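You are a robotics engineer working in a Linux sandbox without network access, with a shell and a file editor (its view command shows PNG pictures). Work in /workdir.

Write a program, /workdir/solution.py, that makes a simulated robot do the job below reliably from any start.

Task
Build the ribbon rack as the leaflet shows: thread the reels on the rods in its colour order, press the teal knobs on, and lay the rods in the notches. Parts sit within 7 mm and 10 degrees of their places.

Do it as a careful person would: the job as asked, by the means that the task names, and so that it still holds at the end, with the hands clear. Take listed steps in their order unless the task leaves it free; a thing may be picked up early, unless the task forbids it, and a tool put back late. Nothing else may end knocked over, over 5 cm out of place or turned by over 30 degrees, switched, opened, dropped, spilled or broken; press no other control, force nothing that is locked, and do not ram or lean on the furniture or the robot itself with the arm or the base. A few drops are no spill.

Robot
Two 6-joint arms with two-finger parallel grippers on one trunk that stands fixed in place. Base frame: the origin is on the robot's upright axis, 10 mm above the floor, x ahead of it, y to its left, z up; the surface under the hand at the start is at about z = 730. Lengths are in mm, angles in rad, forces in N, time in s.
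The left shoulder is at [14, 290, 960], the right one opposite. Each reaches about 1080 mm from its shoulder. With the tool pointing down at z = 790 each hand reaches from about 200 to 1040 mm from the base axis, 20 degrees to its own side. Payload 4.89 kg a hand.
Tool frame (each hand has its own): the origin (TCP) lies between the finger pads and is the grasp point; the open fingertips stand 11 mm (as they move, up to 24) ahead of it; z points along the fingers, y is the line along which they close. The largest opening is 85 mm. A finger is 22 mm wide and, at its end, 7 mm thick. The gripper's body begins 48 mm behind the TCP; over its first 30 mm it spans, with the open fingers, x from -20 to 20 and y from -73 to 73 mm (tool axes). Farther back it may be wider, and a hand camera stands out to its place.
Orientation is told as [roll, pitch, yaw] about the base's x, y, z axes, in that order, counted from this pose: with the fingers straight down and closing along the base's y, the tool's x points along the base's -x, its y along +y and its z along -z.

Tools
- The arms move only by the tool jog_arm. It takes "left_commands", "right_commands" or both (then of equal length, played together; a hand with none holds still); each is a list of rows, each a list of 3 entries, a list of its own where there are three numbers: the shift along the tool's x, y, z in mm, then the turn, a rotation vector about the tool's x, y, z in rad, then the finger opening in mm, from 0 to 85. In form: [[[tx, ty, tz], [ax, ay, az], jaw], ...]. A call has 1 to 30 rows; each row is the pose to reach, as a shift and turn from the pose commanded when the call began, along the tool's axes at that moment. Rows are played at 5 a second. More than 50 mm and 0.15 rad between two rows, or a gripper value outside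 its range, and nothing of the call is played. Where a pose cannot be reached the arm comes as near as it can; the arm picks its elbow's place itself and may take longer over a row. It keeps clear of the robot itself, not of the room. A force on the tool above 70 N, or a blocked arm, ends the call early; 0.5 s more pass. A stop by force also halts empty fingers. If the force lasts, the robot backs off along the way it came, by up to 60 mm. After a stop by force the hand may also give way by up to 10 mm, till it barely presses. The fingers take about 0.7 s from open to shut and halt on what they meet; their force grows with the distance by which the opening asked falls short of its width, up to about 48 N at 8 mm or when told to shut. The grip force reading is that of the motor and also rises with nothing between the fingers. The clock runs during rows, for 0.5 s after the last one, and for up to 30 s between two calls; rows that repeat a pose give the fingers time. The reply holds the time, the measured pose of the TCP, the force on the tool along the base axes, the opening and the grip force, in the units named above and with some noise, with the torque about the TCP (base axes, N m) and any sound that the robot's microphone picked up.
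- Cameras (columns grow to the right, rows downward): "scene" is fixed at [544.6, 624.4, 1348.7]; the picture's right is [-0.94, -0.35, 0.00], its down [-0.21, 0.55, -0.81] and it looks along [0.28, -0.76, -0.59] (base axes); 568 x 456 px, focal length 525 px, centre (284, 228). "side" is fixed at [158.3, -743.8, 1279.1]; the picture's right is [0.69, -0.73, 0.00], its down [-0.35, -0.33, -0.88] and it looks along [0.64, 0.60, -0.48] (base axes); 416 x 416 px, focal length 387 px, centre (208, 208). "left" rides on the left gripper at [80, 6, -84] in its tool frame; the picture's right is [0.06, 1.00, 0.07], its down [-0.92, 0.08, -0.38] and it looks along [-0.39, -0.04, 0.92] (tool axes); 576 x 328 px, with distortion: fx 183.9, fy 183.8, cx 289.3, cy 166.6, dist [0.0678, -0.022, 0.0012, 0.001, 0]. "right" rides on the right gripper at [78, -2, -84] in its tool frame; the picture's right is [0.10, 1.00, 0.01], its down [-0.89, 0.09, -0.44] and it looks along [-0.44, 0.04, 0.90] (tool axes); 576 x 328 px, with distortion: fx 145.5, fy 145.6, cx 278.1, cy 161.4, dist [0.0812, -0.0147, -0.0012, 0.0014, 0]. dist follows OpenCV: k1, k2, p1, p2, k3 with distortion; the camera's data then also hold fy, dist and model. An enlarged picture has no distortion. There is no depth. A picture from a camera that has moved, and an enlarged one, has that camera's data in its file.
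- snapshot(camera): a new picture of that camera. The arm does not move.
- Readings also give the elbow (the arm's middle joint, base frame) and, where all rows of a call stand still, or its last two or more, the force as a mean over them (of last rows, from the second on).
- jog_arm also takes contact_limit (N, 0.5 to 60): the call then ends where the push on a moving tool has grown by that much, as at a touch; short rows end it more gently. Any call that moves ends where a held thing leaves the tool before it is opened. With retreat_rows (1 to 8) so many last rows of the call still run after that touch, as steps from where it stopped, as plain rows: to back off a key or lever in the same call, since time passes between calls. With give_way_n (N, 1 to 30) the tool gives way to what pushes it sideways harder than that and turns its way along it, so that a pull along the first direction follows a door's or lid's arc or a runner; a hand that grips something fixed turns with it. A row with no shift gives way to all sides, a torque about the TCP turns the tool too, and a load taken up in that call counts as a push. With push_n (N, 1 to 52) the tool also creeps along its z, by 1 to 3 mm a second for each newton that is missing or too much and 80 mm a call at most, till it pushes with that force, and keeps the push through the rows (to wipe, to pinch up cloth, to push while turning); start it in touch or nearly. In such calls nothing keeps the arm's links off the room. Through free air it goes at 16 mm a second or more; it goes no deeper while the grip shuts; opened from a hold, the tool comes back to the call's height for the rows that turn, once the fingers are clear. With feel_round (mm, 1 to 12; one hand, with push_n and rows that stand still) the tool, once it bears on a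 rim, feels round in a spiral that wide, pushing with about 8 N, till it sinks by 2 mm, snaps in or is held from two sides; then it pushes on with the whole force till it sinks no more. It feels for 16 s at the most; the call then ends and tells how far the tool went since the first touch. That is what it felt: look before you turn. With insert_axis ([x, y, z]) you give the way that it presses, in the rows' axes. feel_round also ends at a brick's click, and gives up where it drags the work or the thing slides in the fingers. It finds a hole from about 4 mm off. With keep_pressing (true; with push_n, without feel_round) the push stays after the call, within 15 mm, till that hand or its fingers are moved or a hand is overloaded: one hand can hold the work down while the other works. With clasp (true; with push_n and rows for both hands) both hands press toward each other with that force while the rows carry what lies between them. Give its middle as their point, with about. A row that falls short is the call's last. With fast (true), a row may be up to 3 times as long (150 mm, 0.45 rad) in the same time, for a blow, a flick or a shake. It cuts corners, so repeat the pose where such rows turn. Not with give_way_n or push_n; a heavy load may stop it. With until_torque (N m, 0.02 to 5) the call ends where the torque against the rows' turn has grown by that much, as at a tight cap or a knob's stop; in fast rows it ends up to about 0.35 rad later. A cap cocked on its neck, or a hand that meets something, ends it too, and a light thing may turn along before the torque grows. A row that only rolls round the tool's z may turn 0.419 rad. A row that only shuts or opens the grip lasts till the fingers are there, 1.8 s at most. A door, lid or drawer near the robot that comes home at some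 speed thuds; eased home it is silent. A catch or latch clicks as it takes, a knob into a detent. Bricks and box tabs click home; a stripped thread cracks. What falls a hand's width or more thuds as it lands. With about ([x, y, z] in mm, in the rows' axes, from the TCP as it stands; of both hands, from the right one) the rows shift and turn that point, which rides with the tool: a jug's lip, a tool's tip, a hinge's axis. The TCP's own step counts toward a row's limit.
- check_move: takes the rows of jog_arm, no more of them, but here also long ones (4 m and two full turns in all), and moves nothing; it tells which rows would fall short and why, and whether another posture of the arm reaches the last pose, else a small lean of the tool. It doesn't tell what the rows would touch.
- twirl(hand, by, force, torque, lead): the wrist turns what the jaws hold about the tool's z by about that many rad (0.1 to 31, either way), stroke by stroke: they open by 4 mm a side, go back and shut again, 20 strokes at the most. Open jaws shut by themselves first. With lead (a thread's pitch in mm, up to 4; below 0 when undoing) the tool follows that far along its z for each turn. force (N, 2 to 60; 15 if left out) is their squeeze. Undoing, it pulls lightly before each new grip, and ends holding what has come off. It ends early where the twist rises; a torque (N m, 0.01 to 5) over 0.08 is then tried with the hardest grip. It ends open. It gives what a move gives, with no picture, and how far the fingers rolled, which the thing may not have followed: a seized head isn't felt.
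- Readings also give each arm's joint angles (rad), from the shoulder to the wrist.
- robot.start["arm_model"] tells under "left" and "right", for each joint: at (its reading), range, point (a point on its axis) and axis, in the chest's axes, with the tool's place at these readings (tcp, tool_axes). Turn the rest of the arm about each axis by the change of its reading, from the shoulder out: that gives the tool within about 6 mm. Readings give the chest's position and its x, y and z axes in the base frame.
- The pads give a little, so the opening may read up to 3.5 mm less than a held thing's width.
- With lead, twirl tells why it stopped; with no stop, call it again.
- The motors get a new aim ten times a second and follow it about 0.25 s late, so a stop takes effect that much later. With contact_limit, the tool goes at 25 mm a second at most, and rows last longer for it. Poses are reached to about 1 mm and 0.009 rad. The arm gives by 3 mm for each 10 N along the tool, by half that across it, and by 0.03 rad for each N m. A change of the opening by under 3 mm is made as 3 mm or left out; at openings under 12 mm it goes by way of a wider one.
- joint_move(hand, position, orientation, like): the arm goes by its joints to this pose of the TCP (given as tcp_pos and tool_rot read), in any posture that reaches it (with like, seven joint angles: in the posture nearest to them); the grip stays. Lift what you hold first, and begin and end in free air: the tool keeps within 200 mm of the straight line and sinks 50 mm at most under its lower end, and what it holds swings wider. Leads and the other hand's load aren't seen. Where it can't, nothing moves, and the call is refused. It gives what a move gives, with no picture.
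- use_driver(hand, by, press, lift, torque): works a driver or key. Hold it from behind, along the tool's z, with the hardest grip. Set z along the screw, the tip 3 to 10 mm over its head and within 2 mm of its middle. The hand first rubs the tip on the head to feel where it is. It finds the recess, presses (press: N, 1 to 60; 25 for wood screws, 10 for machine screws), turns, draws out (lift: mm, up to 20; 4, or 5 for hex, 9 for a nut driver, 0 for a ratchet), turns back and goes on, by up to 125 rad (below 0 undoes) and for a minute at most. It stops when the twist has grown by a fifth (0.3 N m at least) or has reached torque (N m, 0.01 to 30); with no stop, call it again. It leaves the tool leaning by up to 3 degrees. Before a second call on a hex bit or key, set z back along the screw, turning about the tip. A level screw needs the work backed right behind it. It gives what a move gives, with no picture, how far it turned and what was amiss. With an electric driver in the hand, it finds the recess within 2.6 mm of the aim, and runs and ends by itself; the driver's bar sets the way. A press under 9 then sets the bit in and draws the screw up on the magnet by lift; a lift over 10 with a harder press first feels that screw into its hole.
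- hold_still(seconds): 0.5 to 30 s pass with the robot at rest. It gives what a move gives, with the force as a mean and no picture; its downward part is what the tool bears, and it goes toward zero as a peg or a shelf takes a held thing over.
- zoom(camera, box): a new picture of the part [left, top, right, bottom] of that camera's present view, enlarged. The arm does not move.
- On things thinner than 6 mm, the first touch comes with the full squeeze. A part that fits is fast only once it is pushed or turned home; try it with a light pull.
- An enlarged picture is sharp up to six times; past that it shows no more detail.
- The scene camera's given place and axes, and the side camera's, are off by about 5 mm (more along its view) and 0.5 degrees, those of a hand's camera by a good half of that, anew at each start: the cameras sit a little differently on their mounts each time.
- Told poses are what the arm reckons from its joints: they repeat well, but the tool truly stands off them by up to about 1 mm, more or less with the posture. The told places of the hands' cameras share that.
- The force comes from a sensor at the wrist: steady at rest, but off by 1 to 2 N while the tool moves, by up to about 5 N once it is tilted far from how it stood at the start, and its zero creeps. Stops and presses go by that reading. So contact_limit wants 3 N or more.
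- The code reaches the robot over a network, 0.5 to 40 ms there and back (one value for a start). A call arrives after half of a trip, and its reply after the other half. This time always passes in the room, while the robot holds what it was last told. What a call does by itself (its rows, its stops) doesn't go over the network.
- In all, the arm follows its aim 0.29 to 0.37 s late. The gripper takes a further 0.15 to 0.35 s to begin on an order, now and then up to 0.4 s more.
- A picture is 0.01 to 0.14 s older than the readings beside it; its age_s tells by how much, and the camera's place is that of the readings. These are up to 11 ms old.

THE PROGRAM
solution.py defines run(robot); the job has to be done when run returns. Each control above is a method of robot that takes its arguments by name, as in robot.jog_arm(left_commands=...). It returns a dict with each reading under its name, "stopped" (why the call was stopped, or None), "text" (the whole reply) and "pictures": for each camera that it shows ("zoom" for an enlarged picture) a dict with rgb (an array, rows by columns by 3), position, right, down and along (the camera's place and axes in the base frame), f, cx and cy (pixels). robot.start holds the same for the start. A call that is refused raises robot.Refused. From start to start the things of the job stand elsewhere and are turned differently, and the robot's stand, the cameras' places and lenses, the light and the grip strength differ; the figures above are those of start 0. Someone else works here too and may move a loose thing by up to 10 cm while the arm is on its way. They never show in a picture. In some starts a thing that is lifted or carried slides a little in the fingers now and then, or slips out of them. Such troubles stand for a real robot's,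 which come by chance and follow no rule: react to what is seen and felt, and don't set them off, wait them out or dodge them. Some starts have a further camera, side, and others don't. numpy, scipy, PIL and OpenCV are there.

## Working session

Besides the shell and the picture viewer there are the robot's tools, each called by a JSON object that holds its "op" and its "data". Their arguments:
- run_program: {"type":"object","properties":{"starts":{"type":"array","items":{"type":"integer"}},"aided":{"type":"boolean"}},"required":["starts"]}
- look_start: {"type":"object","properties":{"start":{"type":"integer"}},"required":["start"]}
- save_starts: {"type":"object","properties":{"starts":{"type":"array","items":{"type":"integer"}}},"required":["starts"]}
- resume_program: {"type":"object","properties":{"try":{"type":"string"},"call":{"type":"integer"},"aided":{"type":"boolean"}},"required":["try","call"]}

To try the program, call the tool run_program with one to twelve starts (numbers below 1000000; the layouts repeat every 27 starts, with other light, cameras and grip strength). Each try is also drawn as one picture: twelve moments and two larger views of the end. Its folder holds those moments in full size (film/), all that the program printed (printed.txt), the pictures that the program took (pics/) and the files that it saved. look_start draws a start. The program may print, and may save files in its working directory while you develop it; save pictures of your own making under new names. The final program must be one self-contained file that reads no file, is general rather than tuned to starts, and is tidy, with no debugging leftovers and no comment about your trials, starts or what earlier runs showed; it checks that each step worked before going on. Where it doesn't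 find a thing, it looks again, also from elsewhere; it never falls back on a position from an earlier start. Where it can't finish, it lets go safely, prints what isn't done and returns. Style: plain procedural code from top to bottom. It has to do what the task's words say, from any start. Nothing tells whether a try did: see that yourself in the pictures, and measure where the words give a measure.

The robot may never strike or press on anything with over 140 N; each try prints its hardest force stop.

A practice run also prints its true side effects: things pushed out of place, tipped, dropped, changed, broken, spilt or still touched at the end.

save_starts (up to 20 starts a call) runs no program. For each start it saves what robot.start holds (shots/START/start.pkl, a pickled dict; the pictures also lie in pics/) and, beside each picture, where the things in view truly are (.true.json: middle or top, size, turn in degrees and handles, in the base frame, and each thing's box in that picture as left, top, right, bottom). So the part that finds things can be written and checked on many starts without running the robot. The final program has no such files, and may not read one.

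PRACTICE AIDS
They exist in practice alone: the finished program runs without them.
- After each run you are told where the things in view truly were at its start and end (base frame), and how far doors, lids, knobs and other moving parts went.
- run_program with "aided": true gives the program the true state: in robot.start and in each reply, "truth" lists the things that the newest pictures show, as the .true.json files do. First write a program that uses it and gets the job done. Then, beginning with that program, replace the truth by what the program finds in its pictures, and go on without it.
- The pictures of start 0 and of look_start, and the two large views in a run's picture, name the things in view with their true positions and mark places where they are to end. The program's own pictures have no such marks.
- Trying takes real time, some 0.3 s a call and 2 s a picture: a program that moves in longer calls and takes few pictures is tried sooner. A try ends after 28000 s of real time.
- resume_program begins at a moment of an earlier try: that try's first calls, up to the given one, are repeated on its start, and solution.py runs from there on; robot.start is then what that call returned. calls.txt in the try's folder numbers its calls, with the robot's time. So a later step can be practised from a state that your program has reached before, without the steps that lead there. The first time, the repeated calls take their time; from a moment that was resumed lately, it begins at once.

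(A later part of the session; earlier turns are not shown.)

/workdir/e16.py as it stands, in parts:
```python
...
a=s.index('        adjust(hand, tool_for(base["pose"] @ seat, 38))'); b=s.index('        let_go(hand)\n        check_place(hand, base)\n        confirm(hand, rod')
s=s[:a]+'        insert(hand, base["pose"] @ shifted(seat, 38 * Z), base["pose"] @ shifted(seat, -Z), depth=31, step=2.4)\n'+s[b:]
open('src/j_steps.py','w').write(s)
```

```bash
cd /workdir && python -c "
from PIL import Image
import glob
for s in range(126,138):
    f=sorted(glob.glob(f'runs/048_start{s}/film/11_*'))[0]
    print(s,f,Image.open(f).size, Image.open(f'runs/048_start{s}/film.png').size)
"; cat src/z_main.py; cat src/j_steps.py
```

```text
126 runs/048_start126/film/11_708s.png (640, 400) (1280, 1000)
127 runs/048_start127/film/11_734s.png (640, 400) (1280, 1000)
128 runs/048_start128/film/11_769s.png (640, 400) (1280, 1000)
129 runs/048_start129/film/11_792s.png (640, 400) (1280, 1000)
130 runs/048_start130/film/11_770s.png (640, 400) (1280, 1000)
131 runs/048_start131/film/11_725s.png (640, 400) (1280, 1000)
132 runs/048_start132/film/11_729s.png (640, 400) (1280, 1000)
133 runs/048_start133/film/11_717s.png (640, 400) (1280, 1000)
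134 runs/048_start134/film/11_1564s.png (640, 400) (1280, 1000)
135 runs/048_start135/film/11_730s.png (640, 400) (1280, 1000)
136 runs/048_start136/film/11_824s.png (640, 400) (1280, 1000)
137 runs/048_start137/film/11_791s.png (640, 400) (1280, 1000)


def recover(anew):
    """After a trouble: lift the hands clear, see how things stand where it happened, and perhaps give up the grip."""
    for hand in HANDS:
        move(hand, climb(hand, tool(hand), 195))
    if job["doubted"] and job["doubted"]["pose"] is not None:
        look_around(job["doubted"])
    if anew and job["held"]:
        set_down()


def attempt(step, *arguments):
    """Try a step until it has worked, eight times at the most. Tells whether it has."""
    job.update(doubted=None, unmoved=None, tried=[])
    for count in range(8):
        try:
            note("STEP", step.__name__, arguments, count, "call", job.get("calls"))  # dbg
            keep_state(step, arguments, count)  # dbg
            if count:
                recover(anew=count % 3 == 0)
            step(*arguments)
            return True
        except (Trouble, job["robot"].Refused) as trouble:
            note("TROUBLE", trouble)  # dbg
            print(f"Trouble: {trouble}")
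    return False


def withdraw():
    """Put down whatever is held, and take both hands away from the work."""
    if job["held"]:
        set_down()
    for hand in HANDS:
        park(hand)


def run(robot):
    job.update(robot=robot, reading=robot.start, lens=robot.start["pictures"], opening={hand: 85 for hand in HANDS},
               held={}, heard=set(), tours=0, bench=np.eye(4), clutter=cKDTree(np.empty((0, 3))))
    job["mount"] = {hand: inverse(tool(hand)) @ told_camera(job["lens"][hand]) for hand in HANDS}
    steps = [("find the parts and read the leaflet", survey)]
    steps += [(f"stand the {kind} rod up", ready_rod, kind) for kind in CARD]
    steps += [(f"put side {k + 1} into its slot", seat_side, slot) for k, slot in enumerate(SLOTS)]
    steps += [("find the remaining parts", find_hidden)]
    steps += [(f"thread {kind} reel {k + 1}", thread_reel, kind) for kind in CARD for k in range(len(COLOURS))]
    steps += [(f"press a knob onto the {kind} rod", press_knob, kind) for kind in CARD]
    steps += [(f"lay the {kind} rod into its notches", lay_rod, kind) for kind in CARD]
    steps = begin_debug(steps)  # dbg
    while steps and attempt(*steps[0][1:]):
        steps.pop(0)
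    attempt(withdraw)
    print("Not done: " + "; ".join(step[0] for step in steps) if steps else "The ribbon rack is built.")


# ---------------------------------------------------------------- the steps of the job

def off_by(thing, pose):
    """How far a thing is from a pose, in mm; a turn about a round thing's axis doesn't count."""
    if thing["pose"] is None:
        return np.inf
    points = rectangle(0, 0, -40, 40, 0) if thing["kind"] == "side" else [0 * Z, 2 * own_points(thing, middle_of(thing)) + 5 * Z]
    return length(points_of(thing, points) - points_of(dict(thing, pose=pose), points)).max()


def nearest_loose(kind, pose):
    loose = [thing for thing in job["things"] if thing["kind"] == kind and "seat" not in thing]
    return min(loose, key=lambda thing: 0 if thing is job["held"].get("thing") else off_by(thing, pose))


def on_rod(rod, height):
    return rod["pose"] @ frame(rod["size"] * height * Z)


def confirm(hand, thing, pose, slack):
    """After letting go, see that the thing has come to rest in this pose."""
    thing["pose"] = pose
    check_place(hand, thing)
    if off_by(thing, pose) > slack:
        raise Trouble(f"the {thing['name']} is not in its place")


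def join(rod, thing):
    """From now on the reel or knob is a part of the rod."""
    job["things"] = [other for other in job["things"] if other is not thing]
    rod.update({"knob": thing} if thing["kind"] == "knob" else {"reels": rod["reels"] + [thing]})
    rod["shape"], job["doubted"] = rod_shape(rod["reels"], rod["knob"]), rod


def stand_rod(kind, slack=4.0):
    """See to it that the rod stands on its head, with room round it, where both hands reach it."""
    rod = part(f"{kind} rod")
    if rod is not job["held"].get("thing"):
        merit = standing_places(rod, locate(rod)["pose"][None, :3, 3])[1][0]
        if lean_of(rod) < 3 and (rod["reels"] or merit > free_places(rod)[0][1] - slack):
            rod["pose"] = frame(rod["pose"][:3, 3])
            return rod
    goals = resting_goals(rod, False)
    take_up(rod, goals)
    set_down(goals)
    if lean_of(rod) > 3:
        raise Trouble(f"the {kind} rod does not stand yet")
    return rod


def ready_rod(kind):
    """Bring a rod to its working place at once, unless a side has to go first."""
    rod = part(f"{kind} rod")
    if job["held"] or (rod["pose"] is not None and plan_move(rod, resting_goals(rod, False))):
        stand_rod(kind, slack=2.0)


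def seat_side(slot):
    base = locate(part("base"))
    seat = frame(base["size"] * slot)
    side = nearest_loose("side", base["pose"] @ seat)
    if off_by(side, base["pose"] @ seat) > 3:
        hand = take_up(side, [base["pose"] @ seat])
        carry_over([base["pose"] @ seat], (), 75)
        check_place(hand, base)
        insert(hand, base["pose"] @ shifted(seat, 22 * Z), base["pose"] @ shifted(seat, -1.5 * Z), depth=11.5, step=1.3)
        let_go(hand)
        check_place(hand, base)
        confirm(hand, side, base["pose"] @ seat, 3)
    side["seat"] = seat


def find_hidden():
    """Look for the parts that the sides hid where they stood."""
    if len(placed_things()) < len(job["things"]):
        search_table()


def is_on(rod, thing, height):
    return rod["pose"] is not None and off_by(thing, on_rod(rod, height)) < 4


def slip_on(thing, rod, start, end, rest):
    """Take a reel or knob over the rod's tip from one height on the rod to another, and let it slide to its rest."""
    hand = take_up(thing, [on_rod(rod, end)], [rod["name"]])
    carry_over([on_rod(rod, end)], [rod["name"]], start + 55 - end)
    check_place(hand, rod)
    insert(hand, on_rod(rod, start), on_rod(rod, end), depth=11.5, step=1.4)
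    let_go(hand)
    confirm(hand, thing, on_rod(rod, rest), 12)
    if off_by(thing, on_rod(rod, rest)) > 2.5:
        rod["pose"] = shifted(rod["pose"], (thing["pose"] - rod["pose"])[:3, 3] * [1, 1, 0])


def thread_reel(kind):
    rod = part(f"{kind} rod")
    reel, height = part(rod["order"][len(rod["reels"])]), COLLAR + REEL * (len(rod["reels"]) + 0.5)
    if not is_on(rod, reel, height):
        slip_on(reel, stand_rod(kind), ROD_TIP + 15, max(95, height + 2), height)
    join(rod, reel)


def press_knob(kind):
    rod = stand_rod(kind)
    knob = nearest_loose("knob", on_rod(rod, KNOB_SEAT))
    if not is_on(rod, knob, KNOB_SEAT + 1):
        job["heard"].discard("snap")
        slip_on(knob, rod, ROD_TIP + 6, KNOB_SEAT + 2, KNOB_SEAT + 1)
    top = on_rod(rod, KNOB_SEAT + 28)
    top[:2, 3] = knob["pose"][:2, 3]
    poses = spun(knob, top) @ frame(fingertip(0) * Z, FINGERS_DOWN)
    (_, index), hand = min(((easiest(hand, poses, 0, [rod["name"], knob["name"]]), hand) for hand in HANDS),
                           key=lambda choice: choice[0][0] + length((tool(choice[1]) - top)[:3, 3]) / 100)
    if index is None:
        raise Trouble("no hand can press on the knob")
    job["opening"][hand] = 0
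    travel(hand, shifted(poses[index], 40 * Z))
    check_place(hand, knob)
    adjust(hand, shifted(poses[index], 8 * Z))
    lower(hand, shifted(poses[index], -4 * Z), 1.5)
    for force in (15, 25, 37, 52):
        push_down(hand, force)
        note("  press", force, job["heard"], (tool(hand) - poses[index])[:3, 3], job["reading"][hand + "_wrist_force"])  # dbg
        if "snap" in job["heard"]:
            break
    proud = (tool(hand) - poses[index])[2, 3]
    move(hand, upward(hand, tool(hand), 70))
    if "snap" not in job["heard"] and not -3 < proud < 1.5:
        raise Trouble("the knob did not snap on")
    join(rod, knob)
    job["heard"].clear()


def mend_rod(kind):
    """After its knob has come off: stand the rod up again, see where the knob is, and press it on anew."""
    rod = part(f"{kind} rod")
    if rod["knob"]:
        if job["held"]:
            set_down()
        knob = dict(rod["knob"], pose=on_rod(locate(rod), KNOB_SEAT))
        job["things"].append(knob)
        rod.update(knob=None, shape=rod_shape(rod["reels"], None))
        look_around(rod)
    press_knob(kind)


def try_level(rod, goal):
    """Hold a rod level by its knob, high over the rack. One that sags is put down, to be taken by its reels."""
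    carry_over([goal], (), 220)
    if length(turn_vector((job["held"]["pose"] @ job["held"]["tool"])[:3, :3])) > 0.06:
        rod["sags"] = True
        set_down()
        raise Trouble(f"the {rod['name']} sags when held by its knob")


def lay_rod(kind):
    if "pop" in job["heard"]:
        mend_rod(kind)
    base, rod = locate(part("base")), part(f"{kind} rod")
    seat = frame(base["size"] * NOTCHES[kind], turn(np.pi / 2 * Y))
    if off_by(rod, base["pose"] @ seat) > 4.5:
        hand = take_up(rod, [base["pose"] @ seat])
        if job["held"].get("by_knob"):
            try_level(rod, base["pose"] @ seat)
        carry_over([base["pose"] @ seat], (), 75)
        check_place(hand, base)
        insert(hand, base["pose"] @ shifted(seat, 38 * Z), base["pose"] @ shifted(seat, -Z), depth=31, step=2.4)
        let_go(hand)
        check_place(hand, base)
        confirm(hand, rod, base["pose"] @ seat, 4.5)
    rod["seat"] = seat
```

View /workdir/runs/048_start126/film.png

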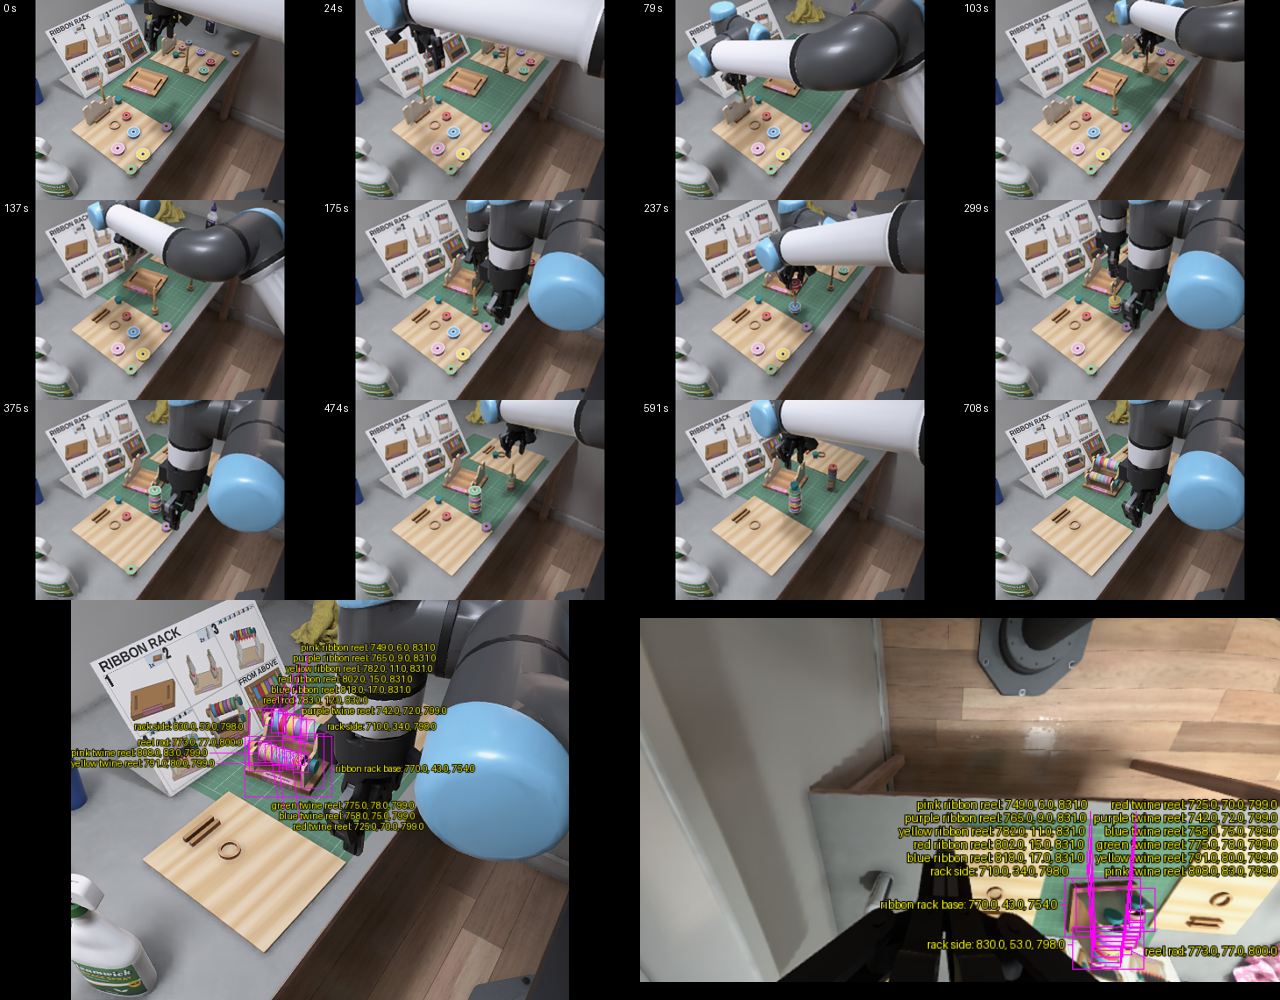

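```bash
cd /workdir && ls runs/048_start126/pics | tail -8 && cat > t50.py <<'EOF'
import sys, glob
from PIL import Image, ImageDraw
run=sys.argv[1]; starts=[int(a) for a in sys.argv[2:]]
W,H=400,300
im=Image.new('RGB',(W*4,H*((len(starts)+3)//4)))
for i,s in enumerate(starts):
    fs=sorted(glob.glob(f'runs/{run}_start{s}/pics/*zoom*.png'),key=lambda f:int(f.split('/')[-1].split('_')[0]))
    p=Image.open(fs[-1]).convert('RGB'); p.thumbnail((W,H))
    im.paste(p,(W*(i%4),H*(i//4)))
    ImageDraw.Draw(im).text((W*(i%4)+3,H*(i//4)+3),str(s),fill=(255,255,0))
im.save('v/a.png')
EOF
python t50.py 048 126 127 128 129 130 131 132 133 134 135 136 137
```

```text
484_zoom.json
484_zoom.png
490_zoom.json
490_zoom.png
495_zoom.json
495_zoom.png
496_zoom.json
496_zoom.png
```

View /workdir/v/a.png

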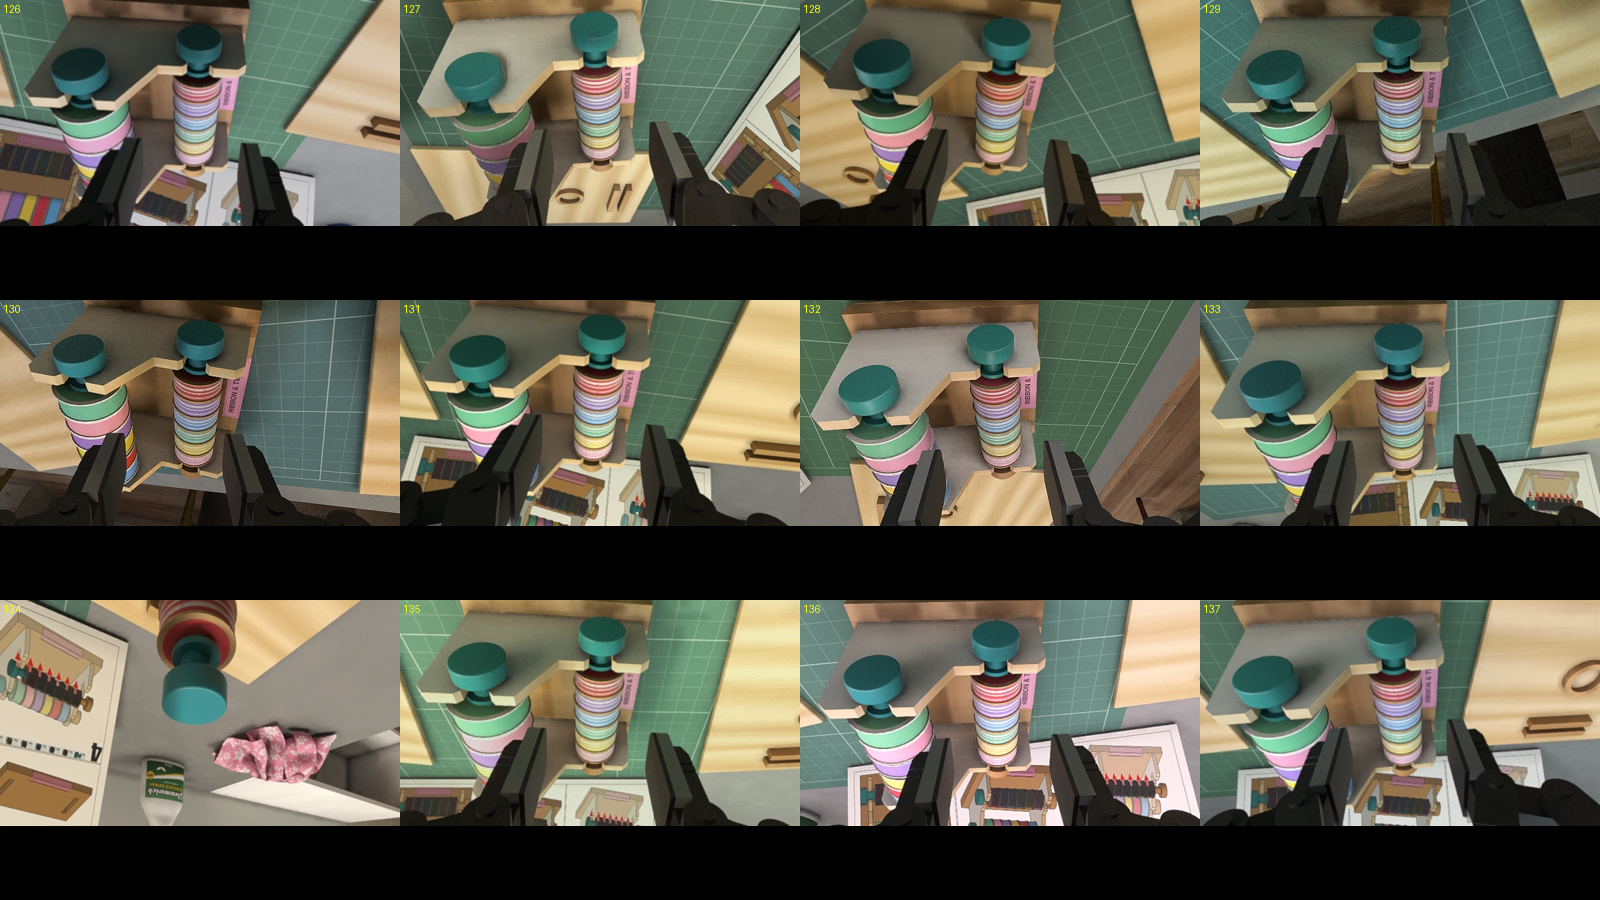

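```bash
cd /workdir && cat src/i_hand.py
```

```text
# ---------------------------------------------------------------- handling

def load():
    """The held thing, where it is now."""
    return dict(job["held"]["thing"], pose=tool(job["held"]["hand"]) @ job["held"]["pose"])


def is_gripping(grip):
    reading, hand = job["reading"], grip["hand"]
    return reading[hand + "_width"] > grip["width"] - 4.8 and reading[hand + "_grasp_force"] > 2


def move(hand, path, **options):
    """Move one hand and see that it keeps its load. Tells whether a touch that was allowed ended the move."""
    stop, held = play({hand: path}, **options), job["held"]
    if stop and "left the tool" in stop:
        play({hand: 4 * [tool(hand)]})
    if held and not is_gripping(held):
        held["thing"]["pose"] = load()["pose"]
        job.update(held={}, doubted=held["thing"])
        raise Trouble(f"the {held['thing']['name']} slipped out of the fingers")
    if stop and not options:
        raise Trouble(stop)
    return bool(stop)


def park(hand):
    if length((tool(hand) - rest_pose(hand))[:3, 3]) > 10:
        move(hand, way_to(hand, rest_pose(hand)))


def travel(hand, goal):
    park(OTHER[hand])
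    move(hand, way_to(hand, goal) + [goal])


def adjust(hand, goal, within=0.7):
    """Go gently to a pose nearby, and make up for what the arm falls short."""
    for _ in range(4):
        if move(hand, straight(tool(hand), goal, 20) + [goal], contact_limit=8):
            raise Trouble("the hand met something on its way")
        if length((tool(hand) - goal)[:2, 3]) < within:
            break


def lower(hand, goal, step=5.0):
    """Go slowly to a pose. Tells whether something was touched on the way."""
    return move(hand, straight(tool(hand), goal, step), contact_limit=5)


def push_down(hand, force):
    move(hand, 4 * [tool(hand)], push_n=force, insert_axis=(-tool(hand)[2, :3]).tolist())


def look_at(hand, thing, in_front=()):
    middle, balls = middle_of(thing), finger_balls(job["reading"][hand + "_width"]) - [0, 0, 0, 1.2]
    fingers = {"shape": {"balls": balls}, "pose": tool(hand), "size": np.ones(3)}
    return among_others(look(hand, middle, length(outline_of(thing) - middle).max() + 12), thing, [fingers, *in_front])


def check_place(hand, thing):
    """See that a thing is about where it is thought to be, and note its place exactly.

    A poor view will do for a thing that has just been seen there from three sides.
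    """
    job["doubted"] = thing
    view = look_at(hand, thing, [load()] if job["held"] else [])
    freedoms = dict(shift=4, rise=0.2, tilt=0.05 * (thing["kind"] in CARD), spin=0.05)
    if thing.get("knob"):
        freedoms["least_seen"] = KNOB_SHARE
    found = fit(thing, [view], **freedoms)
    if found["match"] < 0.6:
        guesses = [dict(thing, pose=shifted(thing["pose"], 1.4 * np.sqrt(k) * heading(2.4 * k))) for k in range(2, 20)]
        aside = best_fit(guesses, [view], **freedoms)
        note("  aside?", found["match"], aside["match"])  # dbg
        found = aside if aside["match"] > max(found["match"] + 0.15, 0.55) else found
    note("  place", thing["name"], found["match"], (found["pose"] - thing["pose"])[:3, 3])  # dbg
    keep("place", view, thing, found)  # dbg
    if found["match"] > 0.45:
        relocate(thing, fit_core(found, view, [0], shift=1, rise=0.2, spin=0)["pose"])
    elif job["unmoved"] is not thing or found["match"] < 0.25:
        raise Trouble(f"the {thing['name']} is not where it was expected")


def squared(pose):
    """A pose in the tool's frame, as the pads make it if they lie flat on a side's faces."""
    across = pose[:3, 0]
    if abs(across[1]) < 0.9:
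        return pose
    return frame(pose[:3, 3] * [1, 0, 1], swing(across, np.sign(across[1]) * Y) @ pose[:3, :3])


def trim_camera(hand):
    """What is held lies midway between the pads. If it is seen aside, correct the camera, but not what it sees far off."""
    held, far = job["held"], frame(330 * Z)
    trim = far @ frame(axes=turn(-0.6 * (held["pose"] @ held["tool"])[1, 3] / 330 * X)) @ inverse(far)
    job["camera_fix"][hand] = inverse(job["mount"][hand]) @ trim @ job["mount"][hand] @ job["camera_fix"][hand]
    held["pose"] = trim @ held["pose"]


def sagging(hand, rod):
    """Copies of a rod that is held by its knob, swung between the pads by various angles."""
    pivot = points_of(rod, KNOB_HEAD * Z)
    swings = [frame(pivot, turn(angle * tool(hand)[:3, 1])) @ frame(-pivot) for angle in np.arange(-1, 1, 0.04)]
    return [dict(rod, pose=swung @ rod["pose"]) for swung in swings]


def check_load(hand):
    """See how the held thing sits in the fingers. It may have been pushed a little, or have slid or sagged by its weight."""
    held, thing = job["held"], load()
    if thing["kind"] == "side":
        thing["shape"] = dict(thing["shape"], play=0.3)
    view, sags = look_at(hand, thing), sagging(hand, thing) if held.get("by_knob") else []
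    found = fit(thing, [view], shift=1, rise=1, tilt=0.1 if thing["kind"] in CARD else 0.02, spin=0.02)
    if found["match"] < 0.72:
        slips = [(x, 0, z) for x in range(-6, 7, 3) for z in range(-4, 9, 3)]
        slips += [-fall * pose[2, :3] * [1, 0, 1] for pose in (tool(hand), held["start"] @ held["tool"]) for fall in range(10, 41, 3)]
        guesses = [dict(thing, pose=tool(hand) @ frame(slip) @ held["pose"]) for slip in slips] + sags
        slipped = best_fit(guesses, [view], shift=3, rise=3, tilt=0.05)
        note("  slipped?", found["match"], slipped["match"])  # dbg
        found = slipped if slipped["match"] > found["match"] + 0.1 else found
    if sags and found["match"] < 0.6:
        found = best_fit(sags, [view], shift=3, rise=3, tilt=0.05, least_seen=KNOB_SHARE)
    note("  load", thing["name"], found["match"], (inverse(tool(hand)) @ found["pose"] - held["pose"])[:3, 3], np.degrees(turn_vector((inverse(tool(hand)) @ found["pose"] @ inverse(held["pose"]))[:3, :3])))  # dbg
    keep("load", view, thing, found)  # dbg
    if found["match"] > 0.4:
        held["pose"] = inverse(tool(hand)) @ fit_core(found, view, [0, -1.3, -2.6], shift=1.5, rise=1.5, spin=0)["pose"]
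    if found["match"] > 0.65 and not thing.get("reels"):
        trim_camera(hand)
    held["pose"] = squared(held["pose"])


def tool_for(goal, height=0.0):
    """The tool's pose, turned no more than is needed, that holds its load so high over the goal."""
    now = load()
    if now["kind"] != "side":
        goal = frame(goal[:3, 3], swing(now["pose"][:3, 2], goal[:3, 2]) @ now["pose"][:3, :3])
    return shifted(goal, height * Z) @ inverse(job["held"]["pose"])


def best_end(goals, skip):
    """Of all the poses that the goals allow the held thing, the one that is easiest to reach, or None."""
    held = job["held"]
    ends = [pose for goal in goals for pose in spun(held["thing"], goal)]
    index = easiest(held["hand"], ends @ inverse(held["pose"]), held["release"], skip)[1] if ends else None
    return None if index is None else ends[index]


def carry_over(goals, skip, height):
    """Bring the held thing so high over the best of the goals, and give that one.

    Where the camera looks down on a reel or knob, it stops short so as not to hide the goal.
    """
    hand, end = job["held"]["hand"], best_end(goals, skip)
    if end is None:
        raise Trouble(f"there is no room to put the {load()['name']} in its place")
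    pose = end @ inverse(job["held"]["pose"])
    if skip and pose[2, 0] > 0:
        pose = shifted(pose, pose[:3, 2] * [-90, -90, 0])
    travel(hand, upward(hand, pose, height)[-1])
    check_load(hand)
    return end


def insert(hand, start, end, depth, step):
    """Take the held thing down from one pose to another. Where it doesn't get so deep, lift it and try a step aside."""
    for aside in [0 * Z, *step * heading(np.arange(6) * np.pi / 3)]:
        adjust(hand, tool_for(shifted(start, aside)), step / 3)
        lower(hand, tool_for(shifted(end, aside)), 2.0)
        note("  in", (load()["pose"] - end)[:3, 3], aside, job["reading"][hand + "_wrist_force"])  # dbg
        if (start - load()["pose"])[2, 3] > depth * job["scale"]:
            return
        move(hand, straight(tool(hand), tool_for(shifted(start, aside)), 10))
        check_load(hand)
    raise Trouble(f"the {load()['name']} did not go into its place")


def let_go(hand):
    held = job["held"]
    held["thing"]["pose"] = load()["pose"]
    job.update(held={}, doubted=held["thing"])
    set_opening(hand, held["release"])
    move(hand, straight(tool(hand), backed_off(tool(hand), 25), 10) + upward(hand, backed_off(tool(hand), 25), 70))


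def grasp(grip):
    hand, thing = grip["hand"], grip["thing"]
    note("take", thing["name"], hand, grip["cost"], thing["pose"][:3, 3], lean_of(thing), np.degrees(np.arctan2(grip["tool"][0, 2], -grip["tool"][2, 2])))  # dbg
    thing["pose"], job["opening"][hand], job["doubted"] = grip["start"], grip["opening"], thing
    job["tried"].append(thing["pose"] @ grip["tool"])
    travel(hand, upward(hand, backed_off(job["tried"][-1], 25), np.clip(-100 * job["tried"][-1][2, 2], 20, 75))[-1])
    for height in (25, 0):
        check_place(hand, thing)
        goal = thing["pose"] @ grip["tool"]
        touched = lower(hand, backed_off(goal, height))
        if (touched or not height) and length((tool(hand) - goal)[:3, 3]) > 3:
            raise Trouble(f"the fingers did not get down to the {thing['name']}")
    width = set_opening(hand, 0 if grip["width"] < 18 or grip.get("by_knob") else grip["width"] - 6)
    note("  width", width, grip["width"], job["reading"][hand + "_grasp_force"], (tool(hand) - thing["pose"] @ grip["tool"])[:3, 3])  # dbg
    if width > grip["width"] + 3 or not is_gripping(grip):
        set_opening(hand, grip["opening"])
        raise Trouble(f"the fingers missed the {thing['name']}")
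    thing["pose"], job["held"] = None, dict(grip, pose=squared(inverse(grip["tool"])))
    move(hand, straight(tool(hand), shifted(tool(hand), 22 * Z), 8))


def take_up(thing, goals, skip=()):
    """Get the thing into a hand that can bring it to one of the goals, and give that hand."""
    if job["held"] and (job["held"]["thing"] is not thing or best_end(goals, skip) is None):
        set_down()
    for _ in range(5):
        if job["held"]:
            return job["held"]["hand"]
        grip = plan_move(locate(thing), goals, skip)
        grasp(grip or plan_room(thing, goals, skip))
        if not grip:
            set_down(job["held"]["goals"])
    raise Trouble(f"the {thing['name']} can't be gripped")


def set_down(goals=()):
    """Put the held thing on one of these places, or else on any free one, upright if the grip allows it."""
    hand, thing = job["held"]["hand"], job["held"]["thing"]
    for fallen in (False, True):
        if best_end(goals, ()) is None:
            goals = resting_goals(thing, fallen, 6, 6)
    end = carry_over(goals, (), 50)
    if not lower(hand, tool_for(end, 5)):
        lower(hand, tool_for(end, -10), 1.0)
    note("  down", (load()["pose"] - end)[:3, 3], job["reading"][hand + "_wrist_force"])  # dbg
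    let_go(hand)
    thing["pose"] = frame([*thing["pose"][:2, 3], end[2, 3]], end[:3, :3])
    check_place(hand, thing)


# ---------------------------------------------------------------- looking over the table

def tour(with_depth):
    """Wide views of the whole table from both hands, each time from other places, and points on what stands there."""
    views, rows = [], []
    job["tours"] += 1
    aside = 25 * np.sin(2.1 * (job["tours"] - 1))
    for x, left, right, pitch, yaw in ((540, 410, -160, 0, 0), (540, 160, -410, 0, 0), (790, 160, -410, -0.25, 0),
                                       (790, 410, -160, -0.25, 0), (690, 300, -300, 0, -1.9), (690, 300, -300, -0.45, 0),
                                       (690, 300, -300, 0, 1.9), (600, 170, -170, -1.0, 0)):
        move_both({hand: frame((x - aside, y, 1075), tool_axes(0.3 * OUTWARD[hand] * (abs(y) > 400), pitch, yaw))
                   for hand, y in zip(HANDS, (left, right))})
        views += [look_wide(hand) for hand in HANDS]
        if with_depth and left != -right:
            rows += [(hand, []) for hand in HANDS]
            for step in np.array([0, 20, 30]) * -np.sign(left + right):
                if step:
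                    move_both({hand: shifted(tool(hand), step * (tool(hand) @ job["mount"][hand])[:3, 0]) for hand in HANDS})
                for hand, row in rows[-2:]:
                    row.append(enlarge(hand, (-1.2, -0.75), (1.2, 0.6)))
    move_both({hand: rest_pose(hand) for hand in HANDS})
    keep_tour(views, rows)  # dbg
    return views, rows


def move_both(goals):
    stop = play({hand: sweep(hand, tool(hand), goal) + [goal] for hand, goal in goals.items()})
    if stop:
        raise Trouble(stop)


def survey():
    """Find the kit and whatever else is on the table, and read the leaflet."""
    job.update(things=[], camera_fix={hand: np.eye(4) for hand in HANDS}, scale=0.96, table=732.0)
    move_both({hand: shifted(tool(hand), (1080 - tool(hand)[2, 3]) * Z) for hand in HANDS})
    views, rows = tour(with_depth=True)
    measure_kit(views)
    job["things"] = list_kit()
    take_stock(views)
    for name in ("base", "first board", "second board", "leaflet"):
        if part(name)["pose"] is None:
            raise Trouble(f"the {name} is not in sight")
    find_bench()
    map_clutter(np.vstack([depth_points(hand, row) for hand, row in rows]))
    read_leaflet(views)


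def search_table():
    if job["held"]:
        set_down()
    for hand in HANDS:
        park(hand)
        job["opening"][hand] = 85
    take_stock(tour(with_depth=False)[0])


def locate(thing):
    """The thing, searched for first if its place is unknown."""
    if thing["pose"] is None:
        search_table()
    if thing["pose"] is None:
        raise Trouble(f"the {thing['name']} is nowhere to be seen")
    return thing


def vantage(hand, point, roll):
    """A pose from which the hand looks down on a point, as steeply as the arm's reach and the room allow, or None."""
    outward = unit((point - rest_pose(hand)[:3, 3] + 300 * X) * [1, 1, 0])
    for slope, height in itertools.product(np.arange(0, 1, 0.15), (235, 320)):
        pose = pose_with_roll(hand, point + height * (Z - slope * outward), unit(slope * outward - Z), roll)
        if spare_reach(hand, pose) > 5 and room_for(hand, pose, 85) > 25:
            return pose
    return None


def look_around(thing):
    """Look from three sides at where a thing was last known to be, and take stock there."""
    point = np.append(middle_of(thing)[:2], job["table"])
    hand, views = HANDS[int(point[1] < 0)], []
    for roll in (-2.0, 0.0, 2.0):
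        pose = vantage(hand, point, roll)
        if pose is not None:
            travel(hand, pose)
            if not job["held"] and job["opening"][hand] < 85:
                set_opening(hand, 85)
            views.append(without(look_wide(hand), [load()] if job["held"] else []))
    keep_around(views, thing)  # dbg
    take_stock(views, np.add.outer(point[:2], (-170, 170)), thing)
    job["unmoved"] = thing if thing["pose"] is not None and length((middle_of(thing) - point)[:2]) < 3 else None
```

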